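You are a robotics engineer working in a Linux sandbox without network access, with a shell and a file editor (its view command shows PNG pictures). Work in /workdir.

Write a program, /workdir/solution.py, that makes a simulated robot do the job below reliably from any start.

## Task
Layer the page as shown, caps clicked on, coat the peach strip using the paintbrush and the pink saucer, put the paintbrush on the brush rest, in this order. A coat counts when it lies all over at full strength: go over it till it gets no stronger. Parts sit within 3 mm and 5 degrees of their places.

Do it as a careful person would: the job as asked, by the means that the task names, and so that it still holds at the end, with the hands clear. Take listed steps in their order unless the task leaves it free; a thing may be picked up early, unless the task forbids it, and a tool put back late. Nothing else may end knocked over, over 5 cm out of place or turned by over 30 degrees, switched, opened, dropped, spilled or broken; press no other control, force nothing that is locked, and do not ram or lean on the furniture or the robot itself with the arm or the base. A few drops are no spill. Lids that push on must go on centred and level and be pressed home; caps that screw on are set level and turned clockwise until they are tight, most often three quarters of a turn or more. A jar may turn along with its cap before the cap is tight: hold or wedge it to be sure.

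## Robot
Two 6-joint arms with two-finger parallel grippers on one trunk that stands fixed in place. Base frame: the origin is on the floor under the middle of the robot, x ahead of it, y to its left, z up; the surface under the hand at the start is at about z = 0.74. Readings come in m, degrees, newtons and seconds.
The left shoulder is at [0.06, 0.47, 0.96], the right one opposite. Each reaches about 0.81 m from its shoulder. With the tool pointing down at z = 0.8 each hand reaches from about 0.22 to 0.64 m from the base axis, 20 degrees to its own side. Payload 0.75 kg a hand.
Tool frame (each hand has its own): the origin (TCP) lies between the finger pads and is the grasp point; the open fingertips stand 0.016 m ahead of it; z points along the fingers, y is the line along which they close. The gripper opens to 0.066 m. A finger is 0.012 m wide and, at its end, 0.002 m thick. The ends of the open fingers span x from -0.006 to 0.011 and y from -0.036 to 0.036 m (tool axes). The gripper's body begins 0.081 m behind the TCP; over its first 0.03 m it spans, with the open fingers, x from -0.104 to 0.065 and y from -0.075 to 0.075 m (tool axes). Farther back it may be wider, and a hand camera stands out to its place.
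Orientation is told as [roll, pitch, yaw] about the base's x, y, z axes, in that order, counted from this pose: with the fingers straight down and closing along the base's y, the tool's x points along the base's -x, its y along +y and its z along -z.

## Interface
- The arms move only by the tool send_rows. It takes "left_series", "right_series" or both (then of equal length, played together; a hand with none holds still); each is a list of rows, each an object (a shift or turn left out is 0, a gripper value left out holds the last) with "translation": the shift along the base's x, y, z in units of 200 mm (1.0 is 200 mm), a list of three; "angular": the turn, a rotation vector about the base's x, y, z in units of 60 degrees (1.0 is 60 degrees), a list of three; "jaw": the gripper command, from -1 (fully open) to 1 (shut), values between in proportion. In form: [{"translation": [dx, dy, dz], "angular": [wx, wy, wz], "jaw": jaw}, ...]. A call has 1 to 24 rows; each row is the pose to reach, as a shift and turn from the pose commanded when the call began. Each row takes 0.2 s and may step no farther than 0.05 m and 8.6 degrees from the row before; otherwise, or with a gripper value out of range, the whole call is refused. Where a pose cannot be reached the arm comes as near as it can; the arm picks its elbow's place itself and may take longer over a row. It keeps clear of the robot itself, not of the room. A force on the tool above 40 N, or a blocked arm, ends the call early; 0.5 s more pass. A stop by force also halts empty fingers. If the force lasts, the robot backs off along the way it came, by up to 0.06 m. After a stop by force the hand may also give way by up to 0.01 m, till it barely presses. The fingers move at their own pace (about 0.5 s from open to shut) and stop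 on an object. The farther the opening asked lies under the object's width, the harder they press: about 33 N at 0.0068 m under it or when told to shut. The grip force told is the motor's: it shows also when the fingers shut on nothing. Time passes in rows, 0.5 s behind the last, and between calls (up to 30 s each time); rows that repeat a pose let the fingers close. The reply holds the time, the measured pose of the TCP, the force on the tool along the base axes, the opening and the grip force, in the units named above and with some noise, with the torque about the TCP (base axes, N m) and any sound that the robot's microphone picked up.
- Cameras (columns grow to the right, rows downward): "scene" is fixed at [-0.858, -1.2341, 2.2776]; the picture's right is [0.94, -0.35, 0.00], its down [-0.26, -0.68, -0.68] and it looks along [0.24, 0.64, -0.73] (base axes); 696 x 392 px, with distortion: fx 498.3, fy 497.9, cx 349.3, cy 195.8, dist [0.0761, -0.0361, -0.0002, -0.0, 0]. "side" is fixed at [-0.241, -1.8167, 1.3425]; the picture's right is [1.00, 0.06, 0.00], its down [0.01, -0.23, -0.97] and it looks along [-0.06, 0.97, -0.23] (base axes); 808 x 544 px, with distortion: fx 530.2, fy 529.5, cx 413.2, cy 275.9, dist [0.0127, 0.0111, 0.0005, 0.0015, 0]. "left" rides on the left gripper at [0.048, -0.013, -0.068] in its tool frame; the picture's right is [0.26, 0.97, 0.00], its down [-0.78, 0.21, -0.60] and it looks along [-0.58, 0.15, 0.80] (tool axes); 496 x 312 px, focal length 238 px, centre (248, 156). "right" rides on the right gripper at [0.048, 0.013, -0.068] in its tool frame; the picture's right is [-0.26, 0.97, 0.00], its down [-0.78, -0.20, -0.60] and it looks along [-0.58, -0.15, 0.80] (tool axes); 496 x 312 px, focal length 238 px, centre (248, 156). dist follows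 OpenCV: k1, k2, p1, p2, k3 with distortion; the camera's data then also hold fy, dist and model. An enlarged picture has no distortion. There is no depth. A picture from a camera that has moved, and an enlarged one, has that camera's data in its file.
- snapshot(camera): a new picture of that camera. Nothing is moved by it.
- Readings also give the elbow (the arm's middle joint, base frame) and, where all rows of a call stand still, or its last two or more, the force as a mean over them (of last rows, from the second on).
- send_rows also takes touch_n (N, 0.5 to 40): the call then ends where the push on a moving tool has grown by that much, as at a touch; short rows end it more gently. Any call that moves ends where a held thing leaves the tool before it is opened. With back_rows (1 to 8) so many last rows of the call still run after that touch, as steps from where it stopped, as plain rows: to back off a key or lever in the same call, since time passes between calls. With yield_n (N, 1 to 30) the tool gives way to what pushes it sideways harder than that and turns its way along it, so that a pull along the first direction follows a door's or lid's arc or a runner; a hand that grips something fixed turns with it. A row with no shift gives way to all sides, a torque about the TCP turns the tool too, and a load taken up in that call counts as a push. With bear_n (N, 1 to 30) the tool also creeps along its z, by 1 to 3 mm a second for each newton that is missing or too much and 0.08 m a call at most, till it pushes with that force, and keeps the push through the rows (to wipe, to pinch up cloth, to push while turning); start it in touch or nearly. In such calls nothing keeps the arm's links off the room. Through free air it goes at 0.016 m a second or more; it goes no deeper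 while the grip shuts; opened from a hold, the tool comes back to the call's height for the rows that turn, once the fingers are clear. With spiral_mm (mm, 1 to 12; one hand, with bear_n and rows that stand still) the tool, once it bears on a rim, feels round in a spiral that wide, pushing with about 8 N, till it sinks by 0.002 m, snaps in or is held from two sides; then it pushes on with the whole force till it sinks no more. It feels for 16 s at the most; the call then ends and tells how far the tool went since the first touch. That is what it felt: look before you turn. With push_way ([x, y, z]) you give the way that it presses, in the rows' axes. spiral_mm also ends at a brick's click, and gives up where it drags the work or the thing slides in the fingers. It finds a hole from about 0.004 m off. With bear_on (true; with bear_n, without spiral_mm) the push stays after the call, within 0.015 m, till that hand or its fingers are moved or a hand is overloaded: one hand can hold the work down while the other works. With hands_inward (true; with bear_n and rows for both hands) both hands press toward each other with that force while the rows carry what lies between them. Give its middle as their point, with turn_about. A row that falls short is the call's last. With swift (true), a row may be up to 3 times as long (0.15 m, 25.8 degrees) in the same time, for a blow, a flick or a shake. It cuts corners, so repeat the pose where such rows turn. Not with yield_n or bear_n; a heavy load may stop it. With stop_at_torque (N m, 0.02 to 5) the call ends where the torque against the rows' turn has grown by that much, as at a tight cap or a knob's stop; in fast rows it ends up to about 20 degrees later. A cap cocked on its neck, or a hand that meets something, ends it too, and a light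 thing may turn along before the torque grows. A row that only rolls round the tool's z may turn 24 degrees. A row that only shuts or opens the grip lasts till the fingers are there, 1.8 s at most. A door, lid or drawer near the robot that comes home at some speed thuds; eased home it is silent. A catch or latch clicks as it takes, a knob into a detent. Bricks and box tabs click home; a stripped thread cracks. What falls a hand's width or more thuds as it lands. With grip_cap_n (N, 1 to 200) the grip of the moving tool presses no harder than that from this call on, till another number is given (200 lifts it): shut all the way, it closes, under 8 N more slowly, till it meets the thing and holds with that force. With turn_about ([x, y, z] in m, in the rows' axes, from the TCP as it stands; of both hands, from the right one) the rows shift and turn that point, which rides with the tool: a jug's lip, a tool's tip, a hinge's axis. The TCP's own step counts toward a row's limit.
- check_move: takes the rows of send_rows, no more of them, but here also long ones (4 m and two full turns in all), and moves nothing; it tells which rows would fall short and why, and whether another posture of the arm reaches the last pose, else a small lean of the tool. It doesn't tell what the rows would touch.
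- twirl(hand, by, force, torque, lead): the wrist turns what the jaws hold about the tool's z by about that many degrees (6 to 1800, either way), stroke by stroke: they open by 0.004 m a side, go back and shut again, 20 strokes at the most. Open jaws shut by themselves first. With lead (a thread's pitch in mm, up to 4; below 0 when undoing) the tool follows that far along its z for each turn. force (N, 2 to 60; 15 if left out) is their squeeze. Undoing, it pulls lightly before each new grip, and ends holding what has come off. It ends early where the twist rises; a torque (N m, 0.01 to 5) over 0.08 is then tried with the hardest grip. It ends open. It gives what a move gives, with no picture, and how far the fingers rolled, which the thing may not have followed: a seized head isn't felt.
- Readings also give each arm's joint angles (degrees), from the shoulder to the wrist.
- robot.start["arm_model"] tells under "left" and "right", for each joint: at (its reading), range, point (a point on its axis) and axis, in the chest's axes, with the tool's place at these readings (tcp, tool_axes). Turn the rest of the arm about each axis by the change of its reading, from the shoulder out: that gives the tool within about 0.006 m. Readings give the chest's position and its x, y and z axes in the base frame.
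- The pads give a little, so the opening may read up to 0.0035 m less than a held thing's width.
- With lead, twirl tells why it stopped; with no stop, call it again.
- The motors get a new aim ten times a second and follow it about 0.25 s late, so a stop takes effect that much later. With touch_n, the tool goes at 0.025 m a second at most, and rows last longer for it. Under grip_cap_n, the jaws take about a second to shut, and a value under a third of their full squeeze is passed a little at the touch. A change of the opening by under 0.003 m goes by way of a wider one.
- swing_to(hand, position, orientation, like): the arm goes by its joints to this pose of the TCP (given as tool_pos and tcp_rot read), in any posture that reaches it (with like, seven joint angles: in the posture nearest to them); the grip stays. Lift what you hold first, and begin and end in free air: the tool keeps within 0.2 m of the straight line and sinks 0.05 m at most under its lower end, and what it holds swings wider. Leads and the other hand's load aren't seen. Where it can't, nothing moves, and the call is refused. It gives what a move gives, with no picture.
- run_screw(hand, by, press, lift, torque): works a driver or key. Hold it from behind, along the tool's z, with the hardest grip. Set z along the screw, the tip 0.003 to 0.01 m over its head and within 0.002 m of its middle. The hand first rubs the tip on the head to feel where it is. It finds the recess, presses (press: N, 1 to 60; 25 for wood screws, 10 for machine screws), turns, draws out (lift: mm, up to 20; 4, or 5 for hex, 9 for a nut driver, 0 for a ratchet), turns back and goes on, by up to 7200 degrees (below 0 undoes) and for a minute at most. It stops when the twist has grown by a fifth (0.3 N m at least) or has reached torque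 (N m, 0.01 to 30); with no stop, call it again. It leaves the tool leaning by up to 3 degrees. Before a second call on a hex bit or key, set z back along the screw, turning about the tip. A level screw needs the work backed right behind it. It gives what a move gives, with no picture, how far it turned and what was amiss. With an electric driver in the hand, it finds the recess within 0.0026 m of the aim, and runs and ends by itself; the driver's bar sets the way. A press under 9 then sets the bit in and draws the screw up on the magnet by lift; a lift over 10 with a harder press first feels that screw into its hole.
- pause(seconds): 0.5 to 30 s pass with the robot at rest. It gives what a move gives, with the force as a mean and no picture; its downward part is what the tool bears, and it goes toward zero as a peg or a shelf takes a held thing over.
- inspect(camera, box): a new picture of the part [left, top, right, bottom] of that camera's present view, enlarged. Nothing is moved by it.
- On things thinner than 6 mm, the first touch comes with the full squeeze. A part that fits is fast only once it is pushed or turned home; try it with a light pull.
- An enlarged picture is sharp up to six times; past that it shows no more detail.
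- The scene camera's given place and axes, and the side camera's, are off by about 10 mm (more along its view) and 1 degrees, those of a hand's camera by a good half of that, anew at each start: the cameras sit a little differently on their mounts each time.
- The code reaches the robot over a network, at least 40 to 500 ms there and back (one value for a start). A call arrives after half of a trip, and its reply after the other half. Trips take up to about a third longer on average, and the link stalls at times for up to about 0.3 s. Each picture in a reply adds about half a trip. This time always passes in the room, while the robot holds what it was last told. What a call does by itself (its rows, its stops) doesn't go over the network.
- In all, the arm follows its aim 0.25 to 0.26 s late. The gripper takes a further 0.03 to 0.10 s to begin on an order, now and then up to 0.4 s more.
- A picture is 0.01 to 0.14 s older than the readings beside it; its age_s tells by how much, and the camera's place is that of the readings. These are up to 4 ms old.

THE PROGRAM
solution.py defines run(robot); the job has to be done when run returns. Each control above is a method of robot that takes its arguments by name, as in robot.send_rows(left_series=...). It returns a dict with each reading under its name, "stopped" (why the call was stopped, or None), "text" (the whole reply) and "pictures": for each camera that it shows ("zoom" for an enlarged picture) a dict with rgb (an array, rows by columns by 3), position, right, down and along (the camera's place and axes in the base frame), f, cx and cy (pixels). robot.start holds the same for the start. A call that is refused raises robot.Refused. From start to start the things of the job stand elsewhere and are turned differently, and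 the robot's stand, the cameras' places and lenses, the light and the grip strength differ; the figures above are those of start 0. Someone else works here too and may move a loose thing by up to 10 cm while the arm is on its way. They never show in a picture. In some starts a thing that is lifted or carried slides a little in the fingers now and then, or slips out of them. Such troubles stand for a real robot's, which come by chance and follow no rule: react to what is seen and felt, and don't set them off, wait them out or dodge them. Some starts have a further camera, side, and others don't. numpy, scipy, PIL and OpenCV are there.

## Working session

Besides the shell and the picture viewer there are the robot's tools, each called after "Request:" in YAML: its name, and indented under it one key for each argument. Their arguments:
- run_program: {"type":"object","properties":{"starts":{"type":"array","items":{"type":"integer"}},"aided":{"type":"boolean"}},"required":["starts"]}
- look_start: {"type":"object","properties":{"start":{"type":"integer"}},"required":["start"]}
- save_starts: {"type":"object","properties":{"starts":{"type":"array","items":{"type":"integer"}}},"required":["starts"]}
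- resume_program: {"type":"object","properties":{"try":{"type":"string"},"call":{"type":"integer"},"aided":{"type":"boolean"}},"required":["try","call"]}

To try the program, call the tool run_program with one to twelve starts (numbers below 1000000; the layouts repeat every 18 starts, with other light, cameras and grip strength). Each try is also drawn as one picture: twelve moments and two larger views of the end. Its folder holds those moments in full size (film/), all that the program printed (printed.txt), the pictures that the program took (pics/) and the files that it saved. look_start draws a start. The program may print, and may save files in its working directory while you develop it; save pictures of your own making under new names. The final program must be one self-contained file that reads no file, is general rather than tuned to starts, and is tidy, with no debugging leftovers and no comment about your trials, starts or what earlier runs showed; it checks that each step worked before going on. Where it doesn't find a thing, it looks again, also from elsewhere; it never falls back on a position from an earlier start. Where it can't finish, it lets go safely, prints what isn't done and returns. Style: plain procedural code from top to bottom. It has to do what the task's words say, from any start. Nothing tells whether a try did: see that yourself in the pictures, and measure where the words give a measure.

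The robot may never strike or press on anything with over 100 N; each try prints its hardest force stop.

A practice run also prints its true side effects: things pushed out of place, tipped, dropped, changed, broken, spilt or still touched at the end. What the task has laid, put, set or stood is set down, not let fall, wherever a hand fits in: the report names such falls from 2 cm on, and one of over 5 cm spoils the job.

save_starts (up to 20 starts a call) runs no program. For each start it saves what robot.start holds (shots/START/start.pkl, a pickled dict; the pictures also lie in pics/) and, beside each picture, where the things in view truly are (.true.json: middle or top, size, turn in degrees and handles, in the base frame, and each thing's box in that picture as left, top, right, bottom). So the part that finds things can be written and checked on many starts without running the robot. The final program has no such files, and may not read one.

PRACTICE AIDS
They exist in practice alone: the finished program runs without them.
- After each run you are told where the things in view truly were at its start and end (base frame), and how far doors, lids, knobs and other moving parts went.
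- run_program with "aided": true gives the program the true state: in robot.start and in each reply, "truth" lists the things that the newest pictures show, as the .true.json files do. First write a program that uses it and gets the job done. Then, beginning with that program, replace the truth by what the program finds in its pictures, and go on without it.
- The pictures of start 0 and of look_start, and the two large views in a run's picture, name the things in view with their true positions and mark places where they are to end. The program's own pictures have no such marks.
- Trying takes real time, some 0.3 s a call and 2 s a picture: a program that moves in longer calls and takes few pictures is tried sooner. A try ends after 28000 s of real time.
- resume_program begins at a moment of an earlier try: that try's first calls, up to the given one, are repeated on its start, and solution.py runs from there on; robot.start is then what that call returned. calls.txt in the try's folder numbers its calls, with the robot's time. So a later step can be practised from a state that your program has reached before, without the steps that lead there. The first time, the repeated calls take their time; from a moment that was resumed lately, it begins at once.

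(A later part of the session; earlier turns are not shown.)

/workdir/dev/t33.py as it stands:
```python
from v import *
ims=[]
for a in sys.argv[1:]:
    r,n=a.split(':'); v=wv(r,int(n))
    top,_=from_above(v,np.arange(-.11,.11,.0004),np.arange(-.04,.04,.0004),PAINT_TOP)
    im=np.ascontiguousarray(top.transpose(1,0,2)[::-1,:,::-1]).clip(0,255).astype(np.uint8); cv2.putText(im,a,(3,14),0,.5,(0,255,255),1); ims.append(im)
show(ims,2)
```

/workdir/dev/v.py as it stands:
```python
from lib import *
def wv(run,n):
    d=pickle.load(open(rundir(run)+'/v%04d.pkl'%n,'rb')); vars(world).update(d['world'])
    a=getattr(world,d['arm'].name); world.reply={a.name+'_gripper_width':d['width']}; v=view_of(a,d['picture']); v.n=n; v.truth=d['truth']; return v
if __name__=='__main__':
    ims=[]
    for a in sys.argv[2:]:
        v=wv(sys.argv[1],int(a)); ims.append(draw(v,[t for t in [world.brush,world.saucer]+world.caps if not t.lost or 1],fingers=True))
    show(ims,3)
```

Request:
run_program:
  starts: [36,42,43,44,45,47,48,51,52,53]
  aided: true

```text
start 36: the program ran to its end; ended at 870 s after 500 calls; force stops 0; side effects: none; picture: runs/066_start36/film.png
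truly, at the start (base frame, m): blue strip middle [0.44, 0.275, 0.763], turned -90.0 degrees; blue strip middle [0.44, -0.1, 0.763], turned -90.0 degrees; black strip middle [0.44, 0.355, 0.763], turned -90.0 degrees; black strip middle [0.44, 0.425, 0.763], turned -90.0 degrees; peach strip middle [0.44, 0.188, 0.763], turned -90.0 degrees; post cap middle [0.461, -0.264, 0.755], turned 53.0 degrees; post cap middle [0.576, -0.062, 0.755], turned -141.0 degrees; post cap middle [0.569, -0.196, 0.755], turned -89.0 degrees; post cap middle [0.49, -0.226, 0.755], turned -106.0 degrees; post cap middle [0.407, -0.405, 0.746], turned 103.0 degrees; paintbrush middle [0.514, -0.192, 0.769], turned 171.0 degrees; pink saucer middle [0.496, -0.38, 0.753], turned 12.0 degrees; brush rest top [0.415, -0.185, 0.765], turned 90.0 degrees; paintbrush bristles middle [0.41, -0.177, 0.773], turned to 0.1 degrees (shut -45.0, open 45.0); journal with brass posts middle [0.44, 0.05, 0.765], turned -90.0 degrees; brown work board middle [0.44, 0.05, 0.755], turned -90.0 degrees
truly, at the end (base frame, m): blue strip middle [0.439, 0.09, 0.763], turned -90.0 degrees; blue strip middle [0.439, 0.01, 0.763], turned -90.0 degrees; black strip middle [0.439, 0.089, 0.767], turned -90.0 degrees; black strip middle [0.439, 0.01, 0.767], turned -90.0 degrees; peach strip middle [0.439, 0.05, 0.771], turned -90.0 degrees; post cap middle [0.353, 0.01, 0.776], turned 83.0 degrees; post cap middle [0.525, 0.09, 0.776], turned -49.0 degrees; post cap middle [0.525, 0.01, 0.776], turned -26.0 degrees; post cap middle [0.353, 0.05, 0.78], turned 36.0 degrees; post cap middle [0.353, 0.09, 0.776], turned -45.0 degrees; post cap middle [0.525, 0.05, 0.78], turned 168.0 degrees; paintbrush middle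 [0.415, -0.185, 0.77], turned 0.0 degrees; pink saucer middle [0.498, -0.381, 0.753], turned 11.0 degrees; brush rest top [0.415, -0.185, 0.765], turned 90.0 degrees; paintbrush bristles middle [0.519, -0.184, 0.771], turned to 0.1 degrees (shut -45.0, open 45.0)
truly, parts that move: paintbrush bristles turns from -45 (shut) to 45 (open) degrees: 0.1 at the start, -36.7 to 0.1 on the way, 0.1 at the end
[234] SETBACK a cap doesn't click on its post

start 42: the program ran to its end; ended at 440 s after 233 calls; force stops 0; side effects: none; picture: runs/066_start42/film.png
truly, at the start (base frame, m): blue strip middle [0.49, 0.225, 0.763], turned -90.0 degrees; blue strip middle [0.49, -0.15, 0.763], turned -90.0 degrees; black strip middle [0.49, 0.305, 0.763], turned -90.0 degrees; black strip middle [0.49, 0.375, 0.763], turned -90.0 degrees; peach strip middle [0.49, 0.138, 0.763], turned -90.0 degrees; post cap middle [0.325, -0.012, 0.746], turned 132.0 degrees; post cap middle [0.351, -0.262, 0.755], turned 68.0 degrees; post cap middle [0.482, -0.477, 0.746], turned -177.0 degrees; post cap middle [0.361, -0.354, 0.755], turned 15.0 degrees; post cap middle [0.469, -0.222, 0.755], turned 47.0 degrees; post cap middle [0.376, -0.481, 0.746], turned -81.0 degrees; paintbrush middle [0.449, -0.259, 0.761], turned 94.0 degrees; pink saucer middle [0.596, -0.29, 0.755], turned 135.0 degrees; brush rest top [0.465, -0.235, 0.765], turned 90.0 degrees; paintbrush bristles middle [0.442, -0.155, 0.771], turned to 0.1 degrees (shut -45.0, open 45.0); journal with brass posts middle [0.49, 0.0, 0.765], turned -90.0 degrees
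truly, at the end (base frame, m): blue strip middle [0.489, 0.039, 0.763], turned -90.0 degrees; blue strip middle [0.49, -0.04, 0.763], turned -90.0 degrees; black strip middle [0.489, 0.03, 0.773], turned -83.0 degrees; black strip middle [0.489, -0.04, 0.767], turned -90.0 degrees; peach strip middle [0.49, 0.138, 0.763], turned -90.0 degrees; post cap middle [0.351, -0.262, 0.755], turned 68.0 degrees; post cap middle [0.482, -0.477, 0.746], turned -177.0 degrees; post cap middle [0.361, -0.354, 0.755], turned 15.0 degrees; post cap middle [0.469, -0.222, 0.755], turned 47.0 degrees; post cap middle [0.376, -0.481, 0.746], turned -81.0 degrees; paintbrush middle [0.533, -0.523, 0.747], turned 16.0 degrees; pink saucer middle [0.596, -0.29, 0.755], turned 135.0 degrees; brush rest top [0.465, -0.235, 0.765], turned 90.0 degrees; paintbrush bristles middle [0.633, -0.495, 0.746], turned to 0.1 degrees (shut -45.0, open 45.0)
truly, parts that move: paintbrush bristles turns from -45 (shut) to 45 (open) degrees: 0.1 at the start, 0.1 to 0.1 on the way, 0.1 at the end
[132] SETBACK the black strip doesn't lie in its place
[206] SETBACK the black strip doesn't lie in its place
[225] SETBACK something has slipped from the fingers
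[232] TROUBLE no arm can bring the black strip to its place
Stopped: no arm can bring the black strip to its place. Not done: laying the black layer; laying the peach lay

start 43: the program ran to its end; ended at 452 s after 243 calls; force stops 0; side effects: none; picture: runs/066_start43/film.png
truly, at the start (base frame, m): blue strip middle [0.44, 0.225, 0.763], turned -90.0 degrees; blue strip middle [0.44, -0.15, 0.763], turned -90.0 degrees; black strip middle [0.44, 0.305, 0.763], turned -90.0 degrees; black strip middle [0.44, 0.375, 0.763], turned -90.0 degrees; peach strip middle [0.44, 0.138, 0.763], turned -90.0 degrees; post cap middle [0.282, -0.367, 0.746], turned -81.0 degrees; post cap middle [0.27, -0.086, 0.746], turned 153.0 degrees; post cap middle [0.435, -0.28, 0.755], turned 103.0 degrees; post cap middle [0.501, -0.371, 0.755], turned -179.0 degrees; post cap middle [0.258, -0.231, 0.746], turned 174.0 degrees; paintbrush middle [0.507, -0.238, 0.768], turned -178.0 degrees; pink saucer middle [0.536, -0.257, 0.755], turned -26.0 degrees; brush rest top [0.415, -0.235, 0.765], turned 90.0 degrees; paintbrush bristles middle [0.403, -0.242, 0.774], turned to 0.1 degrees (shut -45.0, open 45.0); journal with brass posts middle [0.44, 0.0, 0.765], turned -90.0 degrees; brown work board middle [0.44, 0.0, 0.755], turned -90.0 degrees
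truly, at the end (base frame, m): blue strip middle [0.44, 0.04, 0.763], turned -90.0 degrees; blue strip middle [0.44, -0.041, 0.763], turned -90.0 degrees; black strip middle [0.439, 0.04, 0.767], turned -90.0 degrees; black strip middle [0.44, -0.041, 0.767], turned -90.0 degrees; peach strip middle [0.439, 0.0, 0.771], turned -91.0 degrees; post cap middle [0.598, -0.164, 0.747], turned -90.0 degrees; post cap middle [0.282, -0.367, 0.746], turned -81.0 degrees; post cap middle [0.526, 0.04, 0.776], turned -121.0 degrees; post cap middle [0.526, -0.04, 0.776], turned 178.0 degrees; post cap middle [0.354, 0.04, 0.776], turned -103.0 degrees; post cap middle [0.354, -0.04, 0.776], turned 89.0 degrees; paintbrush middle [0.481, -0.525, 0.747], turned 15.0 degrees; pink saucer middle [0.536, -0.257, 0.755], turned -26.0 degrees; brush rest top [0.415, -0.235, 0.765], turned 90.0 degrees; paintbrush bristles middle [0.582, -0.498, 0.746], turned to 0.1 degrees (shut -45.0, open 45.0)
truly, parts that move: paintbrush bristles turns from -45 (shut) to 45 (open) degrees: 0.1 at the start, 0.1 to 0.1 on the way, 0.1 at the end
[242] TROUBLE the caps that are left can't be gripped
Stopped: the caps that are left can't be gripped. Not done: capping post 5; capping post 6; checking the page;

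start 44: the program ran to its end; ended at 814 s after 465 calls; force stops 0; side effects: none; picture: runs/066_start44/film.png
truly, at the start (base frame, m): blue strip middle [0.44, 0.275, 0.763], turned -90.0 degrees; blue strip middle [0.44, -0.1, 0.763], turned -90.0 degrees; black strip middle [0.44, 0.355, 0.763], turned -90.0 degrees; black strip middle [0.44, 0.425, 0.763], turned -90.0 degrees; peach strip middle [0.44, 0.188, 0.763], turned -90.0 degrees; post cap middle [0.342, -0.16, 0.755], turned -129.0 degrees; post cap middle [0.609, -0.109, 0.746], turned -122.0 degrees; post cap middle [0.45, -0.047, 0.755], turned -80.0 degrees; post cap middle [0.611, -0.286, 0.746], turned -39.0 degrees; post cap middle [0.5, -0.435, 0.746], turned -55.0 degrees; post cap middle [0.442, -0.427, 0.746], turned 128.0 degrees; paintbrush middle [0.509, -0.177, 0.764], turned 2.0 degrees; pink saucer middle [0.523, -0.314, 0.755], turned 86.0 degrees; brush rest top [0.415, -0.185, 0.765], turned 90.0 degrees; journal with brass posts middle [0.44, 0.05, 0.765], turned -90.0 degrees; brown work board middle [0.44, 0.05, 0.755], turned -90.0 degrees
truly, at the end (base frame, m): blue strip middle [0.439, 0.089, 0.763], turned -90.0 degrees; blue strip middle [0.439, 0.01, 0.763], turned -90.0 degrees; black strip middle [0.44, 0.089, 0.767], turned -90.0 degrees; black strip middle [0.439, 0.009, 0.767], turned -90.0 degrees; peach strip middle [0.439, 0.05, 0.771], turned -90.0 degrees; post cap middle [0.526, 0.01, 0.776], turned -70.0 degrees; post cap middle [0.525, 0.05, 0.78], turned -90.0 degrees; post cap middle [0.525, 0.09, 0.776], turned -52.0 degrees; post cap middle [0.353, 0.05, 0.78], turned 163.0 degrees; post cap middle [0.353, 0.09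, 0.776], turned 78.0 degrees; post cap middle [0.354, 0.01, 0.776], turned -147.0 degrees; paintbrush middle [0.416, -0.185, 0.771], turned -1.0 degrees; pink saucer middle [0.523, -0.314, 0.755], turned 87.0 degrees; brush rest top [0.415, -0.185, 0.765], turned 90.0 degrees; paintbrush bristles middle [0.52, -0.187, 0.772], turned to 0.1 degrees (shut -45.0, open 45.0)
truly, parts that move: paintbrush bristles turns from -45 (shut) to 45 (open) degrees: 0.1 at the start, -23.9 to 0.1 on the way, 0.1 at the end

start 45: the program ran to its end; ended at 1196 s after 572 calls; force stops 0; side effects: none; picture: runs/066_start45/film.png
truly, at the start (base frame, m): blue strip middle [0.44, 0.325, 0.763], turned -90.0 degrees; blue strip middle [0.44, -0.05, 0.763], turned -90.0 degrees; black strip middle [0.44, 0.405, 0.763], turned -90.0 degrees; black strip middle [0.44, 0.475, 0.763], turned -90.0 degrees; peach strip middle [0.44, 0.238, 0.763], turned -90.0 degrees; post cap middle [0.583, -0.092, 0.755], turned 61.0 degrees; post cap middle [0.302, 0.048, 0.755], turned 56.0 degrees; post cap middle [0.316, -0.366, 0.746], turned 112.0 degrees; post cap middle [0.258, -0.305, 0.746], turned 6.0 degrees; post cap middle [0.431, -0.181, 0.755], turned -144.0 degrees; post cap middle [0.528, -0.142, 0.755], turned 1.0 degrees; paintbrush middle [0.48, -0.097, 0.768], turned -91.0 degrees; pink saucer middle [0.543, -0.258, 0.755], turned -5.0 degrees; brush rest top [0.415, -0.135, 0.765], turned 90.0 degrees; journal with brass posts middle [0.44, 0.1, 0.765], turned -90.0 degrees; brown work board middle [0.44, 0.1, 0.755], turned -90.0 degrees
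truly, at the end (base frame, m): blue strip middle [0.439, 0.14, 0.763], turned -90.0 degrees; blue strip middle [0.439, 0.059, 0.763], turned -90.0 degrees; black strip middle [0.439, 0.14, 0.767], turned -90.0 degrees; black strip middle [0.439, 0.059, 0.767], turned -90.0 degrees; peach strip middle [0.439, 0.1, 0.771], turned -90.0 degrees; post cap middle [0.525, 0.1, 0.78], turned 141.0 degrees; post cap middle [0.525, 0.14, 0.776], turned 22.0 degrees; post cap middle [0.353, 0.06, 0.776], turned -119.0 degrees; post cap middle [0.353, 0.1, 0.78], turned -61.0 degrees; post cap middle [0.525, 0.06, 0.776], turned -85.0 degrees; post cap middle [0.353, 0.14, 0.776], turned 42.0 degrees; paintbrush middle [0.416, -0.135, 0.77], turned 0.0 degrees; pink saucer middle [0.543, -0.257, 0.755], turned -4.0 degrees; brush rest top [0.415, -0.135, 0.765], turned 90.0 degrees; paintbrush bristles middle [0.521, -0.136, 0.772], turned to 0.1 degrees (shut -45.0, open 45.0); journal with brass posts middle [0.439, 0.1, 0.765], turned -90.0 degrees
truly, parts that move: paintbrush bristles turns from -45 (shut) to 45 (open) degrees: -1.2 at the start, -28.6 to 0.1 on the way, 0.1 at the end

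start 47: the program ran to its end; ended at 1055 s after 611 calls; force stops 0; side effects: none; picture: runs/066_start47/film.png
truly, at the start (base frame, m): blue strip middle [0.49, 0.275, 0.763], turned -90.0 degrees; blue strip middle [0.49, -0.1, 0.763], turned -90.0 degrees; black strip middle [0.49, 0.355, 0.763], turned -90.0 degrees; black strip middle [0.49, 0.425, 0.763], turned -90.0 degrees; peach strip middle [0.49, 0.188, 0.763], turned -90.0 degrees; post cap middle [0.357, -0.423, 0.746], turned -149.0 degrees; post cap middle [0.412, -0.217, 0.755], turned -72.0 degrees; post cap middle [0.347, -0.052, 0.755], turned -47.0 degrees; post cap middle [0.555, -0.05, 0.755], turned -117.0 degrees; post cap middle [0.508, -0.421, 0.746], turned 11.0 degrees; post cap middle [0.418, -0.049, 0.755], turned 71.0 degrees; paintbrush middle [0.467, -0.185, 0.77], turned 0.0 degrees; pink saucer middle [0.466, -0.317, 0.755], turned -73.0 degrees; brush rest top [0.465, -0.185, 0.765], turned 90.0 degrees; journal with brass posts middle [0.49, 0.05, 0.765], turned -90.0 degrees; brown work board middle [0.49, 0.05, 0.755], turned -90.0 degrees
truly, at the end (base frame, m): blue strip middle [0.489, 0.09, 0.763], turned -90.0 degrees; blue strip middle [0.489, 0.01, 0.763], turned -90.0 degrees; black strip middle [0.489, 0.09, 0.767], turned -90.0 degrees; black strip middle [0.489, 0.01, 0.767], turned -90.0 degrees; peach strip middle [0.489, 0.05, 0.771], turned -90.0 degrees; post cap middle [0.403, 0.05, 0.78], turned -26.0 degrees; post cap middle [0.575, 0.05, 0.78], turned -48.0 degrees; post cap middle [0.575, 0.09, 0.776], turned -28.0 degrees; post cap middle [0.403, 0.09, 0.776], turned 147.0 degrees; post cap middle [0.404, 0.01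, 0.776], turned 60.0 degrees; post cap middle [0.576, 0.01, 0.776], turned 34.0 degrees; paintbrush middle [0.466, -0.184, 0.77], turned 0.0 degrees; pink saucer middle [0.467, -0.317, 0.755], turned -73.0 degrees; brush rest top [0.465, -0.185, 0.765], turned 90.0 degrees; paintbrush bristles middle [0.571, -0.184, 0.771], turned to 0.1 degrees (shut -45.0, open 45.0)
truly, parts that move: paintbrush bristles turns from -45 (shut) to 45 (open) degrees: 0.1 at the start, -18.6 to 0.1 on the way, 0.1 at the end
[72] SETBACK something has slipped from the fingers
[240] SETBACK the cap sits badly in the fingers
[392] SETBACK a cap doesn't click on its post

start 48: the program ran to its end; ended at 770 s after 427 calls; force stops 0; side effects: none; picture: runs/066_start48/film.png
truly, at the start (base frame, m): blue strip middle [0.49, 0.225, 0.763], turned -90.0 degrees; blue strip middle [0.49, -0.15, 0.763], turned -90.0 degrees; black strip middle [0.49, 0.305, 0.763], turned -90.0 degrees; black strip middle [0.49, 0.375, 0.763], turned -90.0 degrees; peach strip middle [0.49, 0.138, 0.763], turned -90.0 degrees; post cap middle [0.454, -0.234, 0.755], turned 68.0 degrees; post cap middle [0.421, -0.501, 0.746], turned -67.0 degrees; post cap middle [0.404, -0.207, 0.755], turned -119.0 degrees; post cap middle [0.544, -0.367, 0.755], turned 110.0 degrees; post cap middle [0.63, -0.235, 0.755], turned 103.0 degrees; post cap middle [0.479, -0.39, 0.755], turned 75.0 degrees; paintbrush middle [0.377, -0.25, 0.761], turned 50.0 degrees; pink saucer middle [0.625, -0.353, 0.755], turned 136.0 degrees; brush rest top [0.465, -0.235, 0.765], turned 90.0 degrees; paintbrush bristles middle [0.444, -0.17, 0.773], turned to 0.1 degrees (shut -45.0, open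 45.0); journal with brass posts middle [0.49, 0.0, 0.765], turned -90.0 degrees
truly, at the end (base frame, m): blue strip middle [0.489, 0.039, 0.763], turned -90.0 degrees; blue strip middle [0.489, -0.04, 0.763], turned -90.0 degrees; black strip middle [0.489, 0.039, 0.767], turned -90.0 degrees; black strip middle [0.489, -0.041, 0.767], turned -90.0 degrees; peach strip middle [0.49, 0.0, 0.771], turned -91.0 degrees; post cap middle [0.403, 0.0, 0.78], turned 109.0 degrees; post cap middle [0.575, 0.0, 0.78], turned 20.0 degrees; post cap middle [0.576, 0.04, 0.776], turned 10.0 degrees; post cap middle [0.404, 0.04, 0.776], turned -175.0 degrees; post cap middle [0.575, -0.04, 0.776], turned 133.0 degrees; post cap middle [0.403, -0.04, 0.776], turned 116.0 degrees; paintbrush middle [0.465, -0.239, 0.771], turned 0.0 degrees; pink saucer middle [0.625, -0.353, 0.755], turned 136.0 degrees; brush rest top [0.465, -0.235, 0.765], turned 90.0 degrees; paintbrush bristles middle [0.57, -0.238, 0.772], turned to 0.1 degrees (shut -45.0, open 45.0)
truly, parts that move: paintbrush bristles turns from -45 (shut) to 45 (open) degrees: 0.1 at the start, -21.5 to 0.1 on the way, 0.1 at the end
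[133] SETBACK the black strip doesn't lie in its place

start 51: the program ran to its end; ended at 908 s after 499 calls; force stops 0; side effects: none; picture: runs/066_start51/film.png
truly, at the start (base frame, m): blue strip middle [0.44, 0.175, 0.763], turned -90.0 degrees; blue strip middle [0.44, -0.2, 0.763], turned -90.0 degrees; black strip middle [0.44, 0.255, 0.763], turned -90.0 degrees; black strip middle [0.44, 0.325, 0.763], turned -90.0 degrees; peach strip middle [0.44, 0.088, 0.763], turned -90.0 degrees; post cap middle [0.259, -0.385, 0.746], turned 51.0 degrees; post cap middle [0.581, -0.184, 0.755], turned 71.0 degrees; post cap middle [0.312, -0.227, 0.755], turned 151.0 degrees; post cap middle [0.334, -0.529, 0.746], turned -168.0 degrees; post cap middle [0.297, -0.28, 0.755], turned -79.0 degrees; post cap middle [0.584, -0.153, 0.755], turned -29.0 degrees; paintbrush middle [0.477, -0.254, 0.767], turned -88.0 degrees; pink saucer middle [0.534, -0.426, 0.755], turned 76.0 degrees; brush rest top [0.415, -0.285, 0.765], turned 90.0 degrees; journal with brass posts middle [0.44, -0.05, 0.765], turned -90.0 degrees; brown work board middle [0.44, -0.05, 0.755], turned -90.0 degrees
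truly, at the end (base frame, m): blue strip middle [0.44, -0.011, 0.763], turned -90.0 degrees; blue strip middle [0.439, -0.091, 0.763], turned -90.0 degrees; black strip middle [0.439, -0.011, 0.767], turned -90.0 degrees; black strip middle [0.439, -0.091, 0.767], turned -90.0 degrees; peach strip middle [0.439, -0.051, 0.771], turned -90.0 degrees; post cap middle [0.353, -0.051, 0.78], turned 83.0 degrees; post cap middle [0.525, -0.011, 0.776], turned 72.0 degrees; post cap middle [0.353, -0.091, 0.776], turned 72.0 degrees; post cap middle [0.525, -0.051, 0.78], turned -39.0 degrees; post cap middle [0.353, -0.011, 0.776], turned -60.0 degrees; post cap middle [0.525, -0.091, 0.776], turned -6.0 degrees; paintbrush middle [0.415, -0.285, 0.77], turned 1.0 degrees; pink saucer middle [0.535, -0.426, 0.755], turned 77.0 degrees; brush rest top [0.415, -0.285, 0.765], turned 90.0 degrees; paintbrush bristles middle [0.52, -0.284, 0.771], turned to 0.1 degrees (shut -45.0, open 45.0)
truly, parts that move: paintbrush bristles turns from -45 (shut) to 45 (open) degrees: -1.4 at the start, -32.1 to 0.1 on the way, 0.1 at the end
[219] SETBACK the cap has moved
[328] SETBACK something has slipped from the fingers

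start 52: the program ran to its end; ended at 948 s after 531 calls; force stops 0; side effects: none; picture: runs/066_start52/film.png
truly, at the start (base frame, m): blue strip middle [0.49, 0.275, 0.763], turned -90.0 degrees; blue strip middle [0.49, -0.1, 0.763], turned -90.0 degrees; black strip middle [0.49, 0.355, 0.763], turned -90.0 degrees; black strip middle [0.49, 0.425, 0.763], turned -90.0 degrees; peach strip middle [0.49, 0.188, 0.763], turned -90.0 degrees; post cap middle [0.343, -0.365, 0.755], turned 126.0 degrees; post cap middle [0.625, -0.194, 0.755], turned -167.0 degrees; post cap middle [0.588, -0.302, 0.755], turned 6.0 degrees; post cap middle [0.345, -0.324, 0.755], turned 20.0 degrees; post cap middle [0.556, -0.308, 0.755], turned 166.0 degrees; post cap middle [0.49, -0.278, 0.755], turned 164.0 degrees; paintbrush middle [0.574, -0.192, 0.761], turned 125.0 degrees; pink saucer middle [0.5, -0.391, 0.752], turned 86.0 degrees; brush rest top [0.465, -0.185, 0.765], turned 90.0 degrees; paintbrush bristles middle [0.514, -0.107, 0.772], turned to 0.1 degrees (shut -45.0, open 45.0); journal with brass posts middle [0.49, 0.05, 0.765], turned -90.0 degrees
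truly, at the end (base frame, m): blue strip middle [0.489, 0.09, 0.763], turned -90.0 degrees; blue strip middle [0.489, 0.009, 0.763], turned -90.0 degrees; black strip middle [0.489, 0.09, 0.767], turned -90.0 degrees; black strip middle [0.489, 0.009, 0.767], turned -90.0 degrees; peach strip middle [0.489, 0.049, 0.771], turned -90.0 degrees; post cap middle [0.403, 0.09, 0.776], turned 156.0 degrees; post cap middle [0.575, 0.01, 0.776], turned -104.0 degrees; post cap middle [0.403, 0.05, 0.78], turned 44.0 degrees; post cap middle [0.575, 0.09, 0.776], turned 57.0 degrees; post cap middle [0.575, 0.05, 0.78], turned -137.0 degrees; post cap middle [0.403, 0.01, 0.776], turned -136.0 degrees; paintbrush middle [0.467, -0.185, 0.77], turned 0.0 degrees; pink saucer middle [0.501, -0.391, 0.752], turned 85.0 degrees; brush rest top [0.465, -0.185, 0.765], turned 90.0 degrees; paintbrush bristles middle [0.572, -0.185, 0.772], turned to 0.1 degrees (shut -45.0, open 45.0)
truly, parts that move: paintbrush bristles turns from -45 (shut) to 45 (open) degrees: 0.1 at the start, -45 to 0.1 on the way, 0.1 at the end
[240] SETBACK the cap has moved

start 53: the program ran to its end; ended at 2876 s after 1378 calls; force stops 0; side effects: page brush was dropped, not set down; paintbrush was let fall 10 cm into its place; picture: runs/066_start53/film.png
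truly, at the start (base frame, m): blue strip middle [0.44, 0.175, 0.763], turned -90.0 degrees; blue strip middle [0.44, -0.2, 0.763], turned -90.0 degrees; black strip middle [0.44, 0.255, 0.763], turned -90.0 degrees; black strip middle [0.44, 0.325, 0.763], turned -90.0 degrees; peach strip middle [0.44, 0.088, 0.763], turned -90.0 degrees; post cap middle [0.265, -0.243, 0.746], turned -118.0 degrees; post cap middle [0.27, -0.159, 0.746], turned -47.0 degrees; post cap middle [0.323, -0.524, 0.746], turned 4.0 degrees; post cap middle [0.293, -0.374, 0.755], turned 114.0 degrees; post cap middle [0.363, -0.53, 0.746], turned -10.0 degrees; paintbrush middle [0.314, -0.316, 0.756], turned 102.0 degrees; pink saucer middle [0.508, -0.412, 0.755], turned 165.0 degrees; brush rest top [0.415, -0.285, 0.765], turned 90.0 degrees; journal with brass posts middle [0.44, -0.05, 0.765], turned -90.0 degrees; brown work board middle [0.44, -0.05, 0.755], turned -90.0 degrees; paintbrush bristles middle [0.293, -0.214, 0.754], turned to 0.1 degrees (shut -45.0, open 45.0)
truly, at the end (base frame, m): blue strip middle [0.441, -0.011, 0.763], turned -90.0 degrees; blue strip middle [0.441, -0.09, 0.763], turned -90.0 degrees; black strip middle [0.441, -0.01, 0.767], turned -90.0 degrees; black strip middle [0.441, -0.091, 0.767], turned -90.0 degrees; peach strip middle [0.441, -0.051, 0.771], turned -91.0 degrees; post cap middle [0.526, -0.051, 0.78], turned -165.0 degrees; post cap middle [0.354, -0.09, 0.776], turned 169.0 degrees; post cap middle [0.526, -0.091, 0.776], turned 176.0 degrees; post cap middle [0.526, -0.011, 0.776], turned 109.0 degrees; paintbrush middle [0.416, -0.281, 0.77], turned 1.0 degrees; pink saucer middle [0.512, -0.41, 0.755], turned 165.0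 degrees; brush rest top [0.416, -0.285, 0.765], turned 90.0 degrees; paintbrush bristles middle [0.521, -0.279, 0.772], turned to -0.1 degrees (shut -45.0, open 45.0)
truly, parts that move: paintbrush bristles turns from -45 (shut) to 45 (open) degrees: 0.1 at the start, -45 to 45 on the way, -0.1 at the end
[136] SETBACK the black strip doesn't lie in its place
[254] SETBACK a cap doesn't click on its post
[744] SETBACK something has slipped from the fingers
[1058] SETBACK something has slipped from the fingers
[1304] SETBACK something has slipped from the fingers
```

```bash
cd /workdir; awk '/STEP coat_strip/{f=1} f' runs/066_start53/log.txt | grep -v "sight\|settle\|loc dip\|CKPT" | cut -c1-140 | awk 'NR<75'; for k in 36 44 45 47 48 51 52; do echo $k $(grep -c STROKE runs/066_start$k/log.txt) $(grep shades runs/066_start$k/log.txt | tail -1) $(grep "TAKE right brush" runs/066_start$k/log.txt | wc -l); done
```

```text
[396] STEP coat_strip [] t=609
[396] TAKE right brush [  40 -524    7] tilt 1 yaw 14 pitch 28 w 0.03 score 4.34
[399]   loc see_before_g brush [ 1.1  0.4  0.2  0.1 -0.3 -0.2] 88 0.85 True
[404]   held 0.0072 [ 1.2  0.6 -0.3  0.  -0.3  0.2]
[408] SHOWN loaded False grip [-80   0  10] pitch 29.6 roll 0 w 0.007
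[409] T shown pivot [  12 -116   75] bend 0.1 slope 24 pitch 29.3 roll -3 err [-0.   1.6  0.7]
[410]   shades 119/109 122/117 127/118 121/121 118/117 118/114
[419] SHOWN loaded True grip [-80   0   9] pitch 28.8 roll 0 w 0.007
[420] T shown pivot [  12 -113   72] bend 0.1 slope 25 pitch 29.5 roll -4 err [-0.5  0.6 -2.3]
[420] STROKE [-0.0625  0.0625] 0.0 [(50, 35, 2.0), (70, 35, 2.0)]
[430] SHOWN loaded True grip [-79   0  10] pitch 26.7 roll 0 w 0.007
[431] T shown pivot [  17 -113   78] bend 0.1 slope 22 pitch 26.5 roll -7 err [ 0.1  0.5 -0.3]
[432]   shades 120/108 123/118 128/119 122/121 119/116 117/113
[441] SHOWN loaded True grip [-80   0  10] pitch 26.3 roll 0 w 0.007
[442] T shown pivot [  13 -115   74] bend 0.1 slope 24 pitch 26.5 roll -9 err [-0.  -0.8 -1.2]
[442] STROKE [-0.0625  0.0625] 0.001 [(50, 35, 2.0), (70, 35, 2.0)]
[452] SHOWN loaded True grip [-79   0  10] pitch 23.6 roll 0 w 0.0067
[453] T shown pivot [  16 -113   80] bend 0.1 slope 22 pitch 23.7 roll -13 err [-0.2 -0.7 -1.2]
[454]   shades 117/97 118/70 120/64 116/65 115/67 113/106
[463] SHOWN loaded True grip [-80   0  10] pitch 25.4 roll 0 w 0.0067
[464] T shown pivot [  10 -114   65] bend 0.1 slope 26 pitch 25.5 roll -17 err [-0.3 -0.4 -1. ]
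[464] STROKE [-0.0625  0.0625] 0.0 [(50, 35, 2.0), (70, 35, 2.0)]
[474] SHOWN loaded True grip [-80   0  10] pitch 23.2 roll 0 w 0.0067
[475] T shown pivot [  14 -115   77] bend 0.1 slope 22 pitch 23.2 roll -19 err [ 0.  -1.  -0.9]
[476]   shades 112/68 114/66 116/64 113/65 111/63 106/69
[485] SHOWN loaded True grip [-80   0  10] pitch 23.5 roll 0 w 0.0067
[486] T shown pivot [  13 -116   72] bend 0.1 slope 25 pitch 23.3 roll -19 err [-0.7 -0.3 -0.2]
[486] STROKE [-0.0625  0.0625] 0.0 [(50, 35, 2.0), (70, 35, 2.0)]
[496] SHOWN loaded True grip [-79   0  10] pitch 20.5 roll 0 w 0.0067
[497] T shown pivot [  15 -116   80] bend 0.1 slope 22 pitch 20.8 roll -21 err [-0.5 -0.7 -1.9]
[498]   shades 119/69 120/69 125/67 120/69 112/67 80/73
[507] SHOWN loaded True grip [-79   0  11] pitch 20.6 roll 0 w 0.0067
[508] T shown pivot [  15 -113   71] bend 0.1 slope 25 pitch 20.9 roll -21 err [ 0.3 -0.2 -1.6]
[508] STROKE [-0.0625  0.0625] 0.0 [(50, 35, 2.0), (70, 35, 2.0)]
[518] SHOWN loaded True grip [-78   0  11] pitch 17.5 roll 0 w 0.0067
[519] T shown pivot [  17 -114   81] bend 0.1 slope 21 pitch 17.2 roll -22 err [ 0.6 -0.7  0.1]
[520]   shades 111/68 112/66 114/65 112/65 106/63 75/69
[529] SHOWN loaded True grip [-78   6  10] pitch 16.5 roll -30 w 0.0067
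[530] T shown pivot [  13 -115   72] bend 0.1 slope 24 pitch 17.2 roll -22 err [-0.1 -0.5 -2.5]
[530] STROKE [-0.0625  0.0625] 0.0 [(50, 35, 2.0), (70, 35, 2.0)]
[540] SHOWN loaded True grip [-79   6  10] pitch 15.2 roll -30 w 0.0067
[541] T shown pivot [  16 -116   75] bend 0.1 slope 23 pitch 14.4 roll -28 err [ 1.  -1.2 -0.2]
[542]   shades 110/68 113/66 117/64 112/65 104/63 75/69
[551] SHOWN loaded True grip [-86   7  11] pitch 15.8 roll -30 w 0.0067
[552] T shown pivot [  16 -116   70] bend 0.1 slope 25 pitch 15.3 roll -28 err [-4.4 -2.7  2.4]
[552] STROKE [-0.0625  0.0625] 0.001 [(50, 35, 2.0), (70, 35, 2.0)]
[562] SHOWN loaded True grip [-79   7  12] pitch 14.7 roll -30 w 0.0067
[563] T shown pivot [   9 -118   76] bend 0.1 slope 24 pitch 15.0 roll -27 err [-0.4 -0.9 -1.6]
[564]   shades 75/69 106/67 112/65 108/66 105/63 75/70
[573] SHOWN loaded True grip [-81   7  12] pitch 18.1 roll -30 w 0.0067
[574] T shown pivot [   8 -118   61] bend 0.1 slope 28 pitch 18.7 roll -27 err [-0.2 -1.1 -1.7]
[574] STROKE [-0.0625  0.0625] 0.0 [(50, 35, 2.0), (70, 35, 2.0)]
[584] SHOWN loaded True grip [-80   7  12] pitch 15.9 roll -30 w 0.0067
[585] T shown pivot [  16 -117   77] bend 0.1 slope 23 pitch 16.9 roll -27 err [-0.1 -0.7 -2.3]
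[586]   shades 76/69 106/67 89/65 67/66 70/63 75/70
[595] SHOWN loaded True grip [-80   7  12] pitch 16.2 roll -30 w 0.0067
[596] T shown pivot [  11 -115   69] bend 0.1 slope 25 pitch 16.4 roll -27 err [ 0.2 -1.  -0.7]
[596] STROKE [-0.0625  0.0625] 0.0 [(50, 35, 2.0), (70, 35, 2.0)]
[606] SHOWN loaded True grip [-81   7  12] pitch 16.7 roll -30 w 0.0067
[607] T shown pivot [  11 -117   67] bend 0.1 slope 26 pitch 17.8 roll -26 err [-1.8 -2.  -4. ]
[608]   shades 77/70 106/68 90/66 68/67 71/64 76/71
[617] SHOWN loaded True grip [-81   7  12] pitch 17.8 roll -30 w 0.0067
[618] T shown pivot [  10 -120   67] bend 0.1 slope 27 pitch 18.8 roll -27 err [-0.3 -1.5 -1.7]
[618] STROKE [-0.0625  0.0625] 0.001 [(50, 35, 2.0), (70, 35, 2.0)]
[628] SHOWN loaded True grip [-80   7  12] pitch 16.4 roll -30 w 0.0067
[629] T shown pivot [  16 -116   78] bend 0.1 slope 22 pitch 15.5 roll -27 err [ 1.  -0.7  0.7]
[630]   shades 75/69 106/67 89/65 67/66 70/63 75/70
[639] SHOWN loaded True grip [-86   7  12] pitch 15.1 roll -30 w 0.0067
[640] T shown pivot [  13 -114   73] bend 0.1 slope 23 pitch 14.9 roll -27 err [-3.8 -2.5  1.1]
[640] STROKE [-0.0625  0.0625] 0.002 [(50, 35, 2.0), (70, 35, 2.0)]
[650] SHOWN loaded True grip [-80   6  11] pitch 14.8 roll -30 w 0.0067
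[651] T shown pivot [  10 -116   77] bend 0.1 slope 23 pitch 13.8 roll -27 err [ 1.3 -0.8  0.9]
[652]   shades 76/70 103/68 88/66 67/66 70/64 75/70
[661] SHOWN loaded True grip [-80   7  11] pitch 13.6 roll -30 w 0.0067
36 4 [492] shades 67/66 63/61 64/59 59/59 62/57 65/63 3
44 4 [457] shades 66/66 63/61 64/60 59/59 62/57 65/62 3
45 10 [564] shades 68/63 65/58 67/58 61/58 64/57 68/61 2
47 6 [603] shades 69/66 65/60 66/59 61/59 64/58 68/63 1
48 4 [418] shades 67/65 63/60 63/58 58/58 61/56 65/62 2
51 6 [491] shades 70/65 66/60 68/60 62/60 66/59 69/63 3
52 6 [523] shades 68/63 65/58 66/58 60/58 63/57 67/61 3
```

```bash
cd /workdir; awk '/STEP coat_strip/{f=1} f' runs/066_start53/log.txt | grep "shades\|SETBACK\|TAKE\|FIND\|T shown" | cut -c1-110 | sed 's/T shown pivot.*pitch/ p/' | awk '{printf "%s%s", $0, (/shades|SETBACK|TAKE|FIND/?"\n":" ")}' | sed 's/err \[[^]]*\]//g' | awk 'NR>12' | cut -c1-150; cd dev; python3 t33.py 066_start53:410 066_start53:520 066_start53:652 066_start53:1366 2>&1 | tail -1;  grep shades ../runs/066_start53/log.txt | tail -1
```

```text
[640]  p 14.9 roll -27  [651]  p 13.8 roll -27  [652]   shades 76/70 103/68 88/66 67/66 70/64 75/70
[662]  p 13.5 roll -27  [673]  p 11.0 roll -26  [674]   shades 75/70 71/68 72/66 67/66 70/64 75/71
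[684]  p 15.4 roll -27  [695]  p 12.8 roll -26  [696]   shades 76/71 72/69 73/66 68/67 71/64 76/71
[706]  p 12.5 roll -26  [717]  p 9.5 roll -26  [718]   shades 75/71 71/69 72/66 67/67 71/64 75/71
[728]  p 9.1 roll -26  [739]  p 5.5 roll -26  [740]   shades 76/71 72/70 73/67 68/68 71/65 76/72
[744] SETBACK something has slipped from the fingers
[752] FIND brush True [  78 -431   21] 79 10
[752] TAKE right brush [  78 -431   21] tilt 10 yaw 78 pitch 40 w 0.03 score 5.97
[763]  p 31.9 roll -33  [764]   shades 76/71 72/68 73/66 69/67 71/64 77/71
[774]  p 31.3 roll -32  [785]  p 30.7 roll -31  [786]   shades 75/70 71/69 72/66 67/67 70/64 75/71
[796]  p 34.3 roll -29  [807]  p 32.4 roll -30  [808]   shades 75/70 71/69 71/66 67/66 70/64 75/71
[818]  p 32.6 roll -29  [829]  p 30.3 roll -30  [830]   shades 75/70 71/69 72/66 68/67 70/64 76/71
[840]  p 30.1 roll -29  [851]  p 28.7 roll -30  [852]   shades 75/70 71/69 72/66 67/66 70/64 75/71
[862]  p 28.3 roll -30  [873]  p 25.9 roll -30  [874]   shades 75/70 71/68 72/66 67/66 70/64 76/71
[884]  p 26.7 roll -29  [895]  p 25.5 roll -29  [896]   shades 74/70 71/68 71/65 67/66 70/63 75/70
[906]  p 26.7 roll -28  [917]  p 23.5 roll -30  [918]   shades 74/70 70/68 71/65 66/66 69/63 75/70
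[928]  p 23.9 roll -29  [939]  p 21.4 roll -29  [940]   shades 74/70 70/68 71/65 67/66 70/63 75/70
[950]  p 20.9 roll -29  [961]  p 17.5 roll -30  [962]   shades 74/70 70/68 71/65 66/66 69/63 74/70
[972]  p 20.9 roll -30  [983]  p 16.9 roll -30  [984]   shades 74/70 70/68 71/65 66/66 69/63 74/70
[994]  p 16.3 roll -30  [1005]  p 11.6 roll -29  [1006]   shades 74/70 70/68 71/65 66/66 69/63 75/70
[1016]  p 10.2 roll -29  [1027]  p 6.3 roll -29  [1028]   shades 74/70 70/68 71/65 66/66 69/63 75/70
[1038]  p 7.6 roll -30  [1049]  p 2.4 roll -31  [1050]   shades 73/70 69/67 70/65 66/65 69/62 74/70
[1058] SETBACK something has slipped from the fingers
[1066] FIND brush True [ -51 -257   16] 50 1
[1066] TAKE right brush [ -51 -257   16] tilt 1 yaw 50 pitch 28 w 0.03 score 4.29
[1079]  p 41.0 roll -2  [1080]   shades 73/71 70/67 71/64 66/65 69/62 74/69
[1090]  p 41.1 roll -2  [1101]  p 38.9 roll -3  [1102]   shades 74/71 70/68 70/65 66/65 69/62 74/69
[1112]  p 41.0 roll -6  [1123]  p 38.0 roll -8  [1124]   shades 74/71 70/68 71/65 67/66 69/63 75/70
[1134]  p 38.5 roll -13  [1145]  p 33.5 roll -20  [1146]   shades 74/71 70/68 71/65 66/65 69/63 74/70
[1156]  p 33.5 roll -21  [1167]  p 28.2 roll -22  [1168]   shades 73/71 70/67 70/65 66/65 69/62 74/69
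[1178]  p 26.7 roll -25  [1189]  p 22.7 roll -26  [1190]   shades 73/71 70/67 70/64 66/65 69/62 74/69
[1200]  p 31.1 roll -29  [1211]  p 27.2 roll -28  [1212]   shades 73/71 70/67 70/65 66/65 69/62 74/69
[1222]  p 25.6 roll -27  [1233]  p 22.7 roll -27  [1234]   shades 73/71 69/67 70/64 66/65 69/62 74/69
[1244]  p 22.2 roll -28  [1255]  p 17.9 roll -28  [1256]   shades 74/71 70/68 71/65 66/65 69/63 74/70
[1266]  p 17.9 roll -28  [1277]  p 13.9 roll -28  [1278]   shades 74/72 70/68 71/65 66/66 69/63 75/70
[1288]  p 13.4 roll -28  [1299]  p 8.4 roll -28  [1300]   shades 74/72 70/68 71/65 66/65 69/63 75/70
[1304] SETBACK something has slipped from the fingers
[1312] FIND brush True [  86 -456   13] 40 4
[1312] TAKE right brush [  86 -456   13] tilt 3 yaw 40 pitch 33 w 0.03 score 5.97
[1325]  p 30.5 roll -32  [1326]   shades 72/71 69/66 70/63 65/64 68/61 73/69
[1336]  p 29.7 roll -31  [1347]  p 30.2 roll -31  [1348]   shades 74/70 70/67 71/64 67/65 70/63 75/70
[1358]  p 33.2 roll -28  [1369]  p 32.6 roll -29  [1370]   shades 72/71 68/66 69/64 65/64 68/62 73/68
FileNotFoundError: [Errno 2] No such file or directory: '/workdir/runs/066_start53/v1366.pkl'
[1370]   shades 72/71 68/66 69/64 65/64 68/62 73/68
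```

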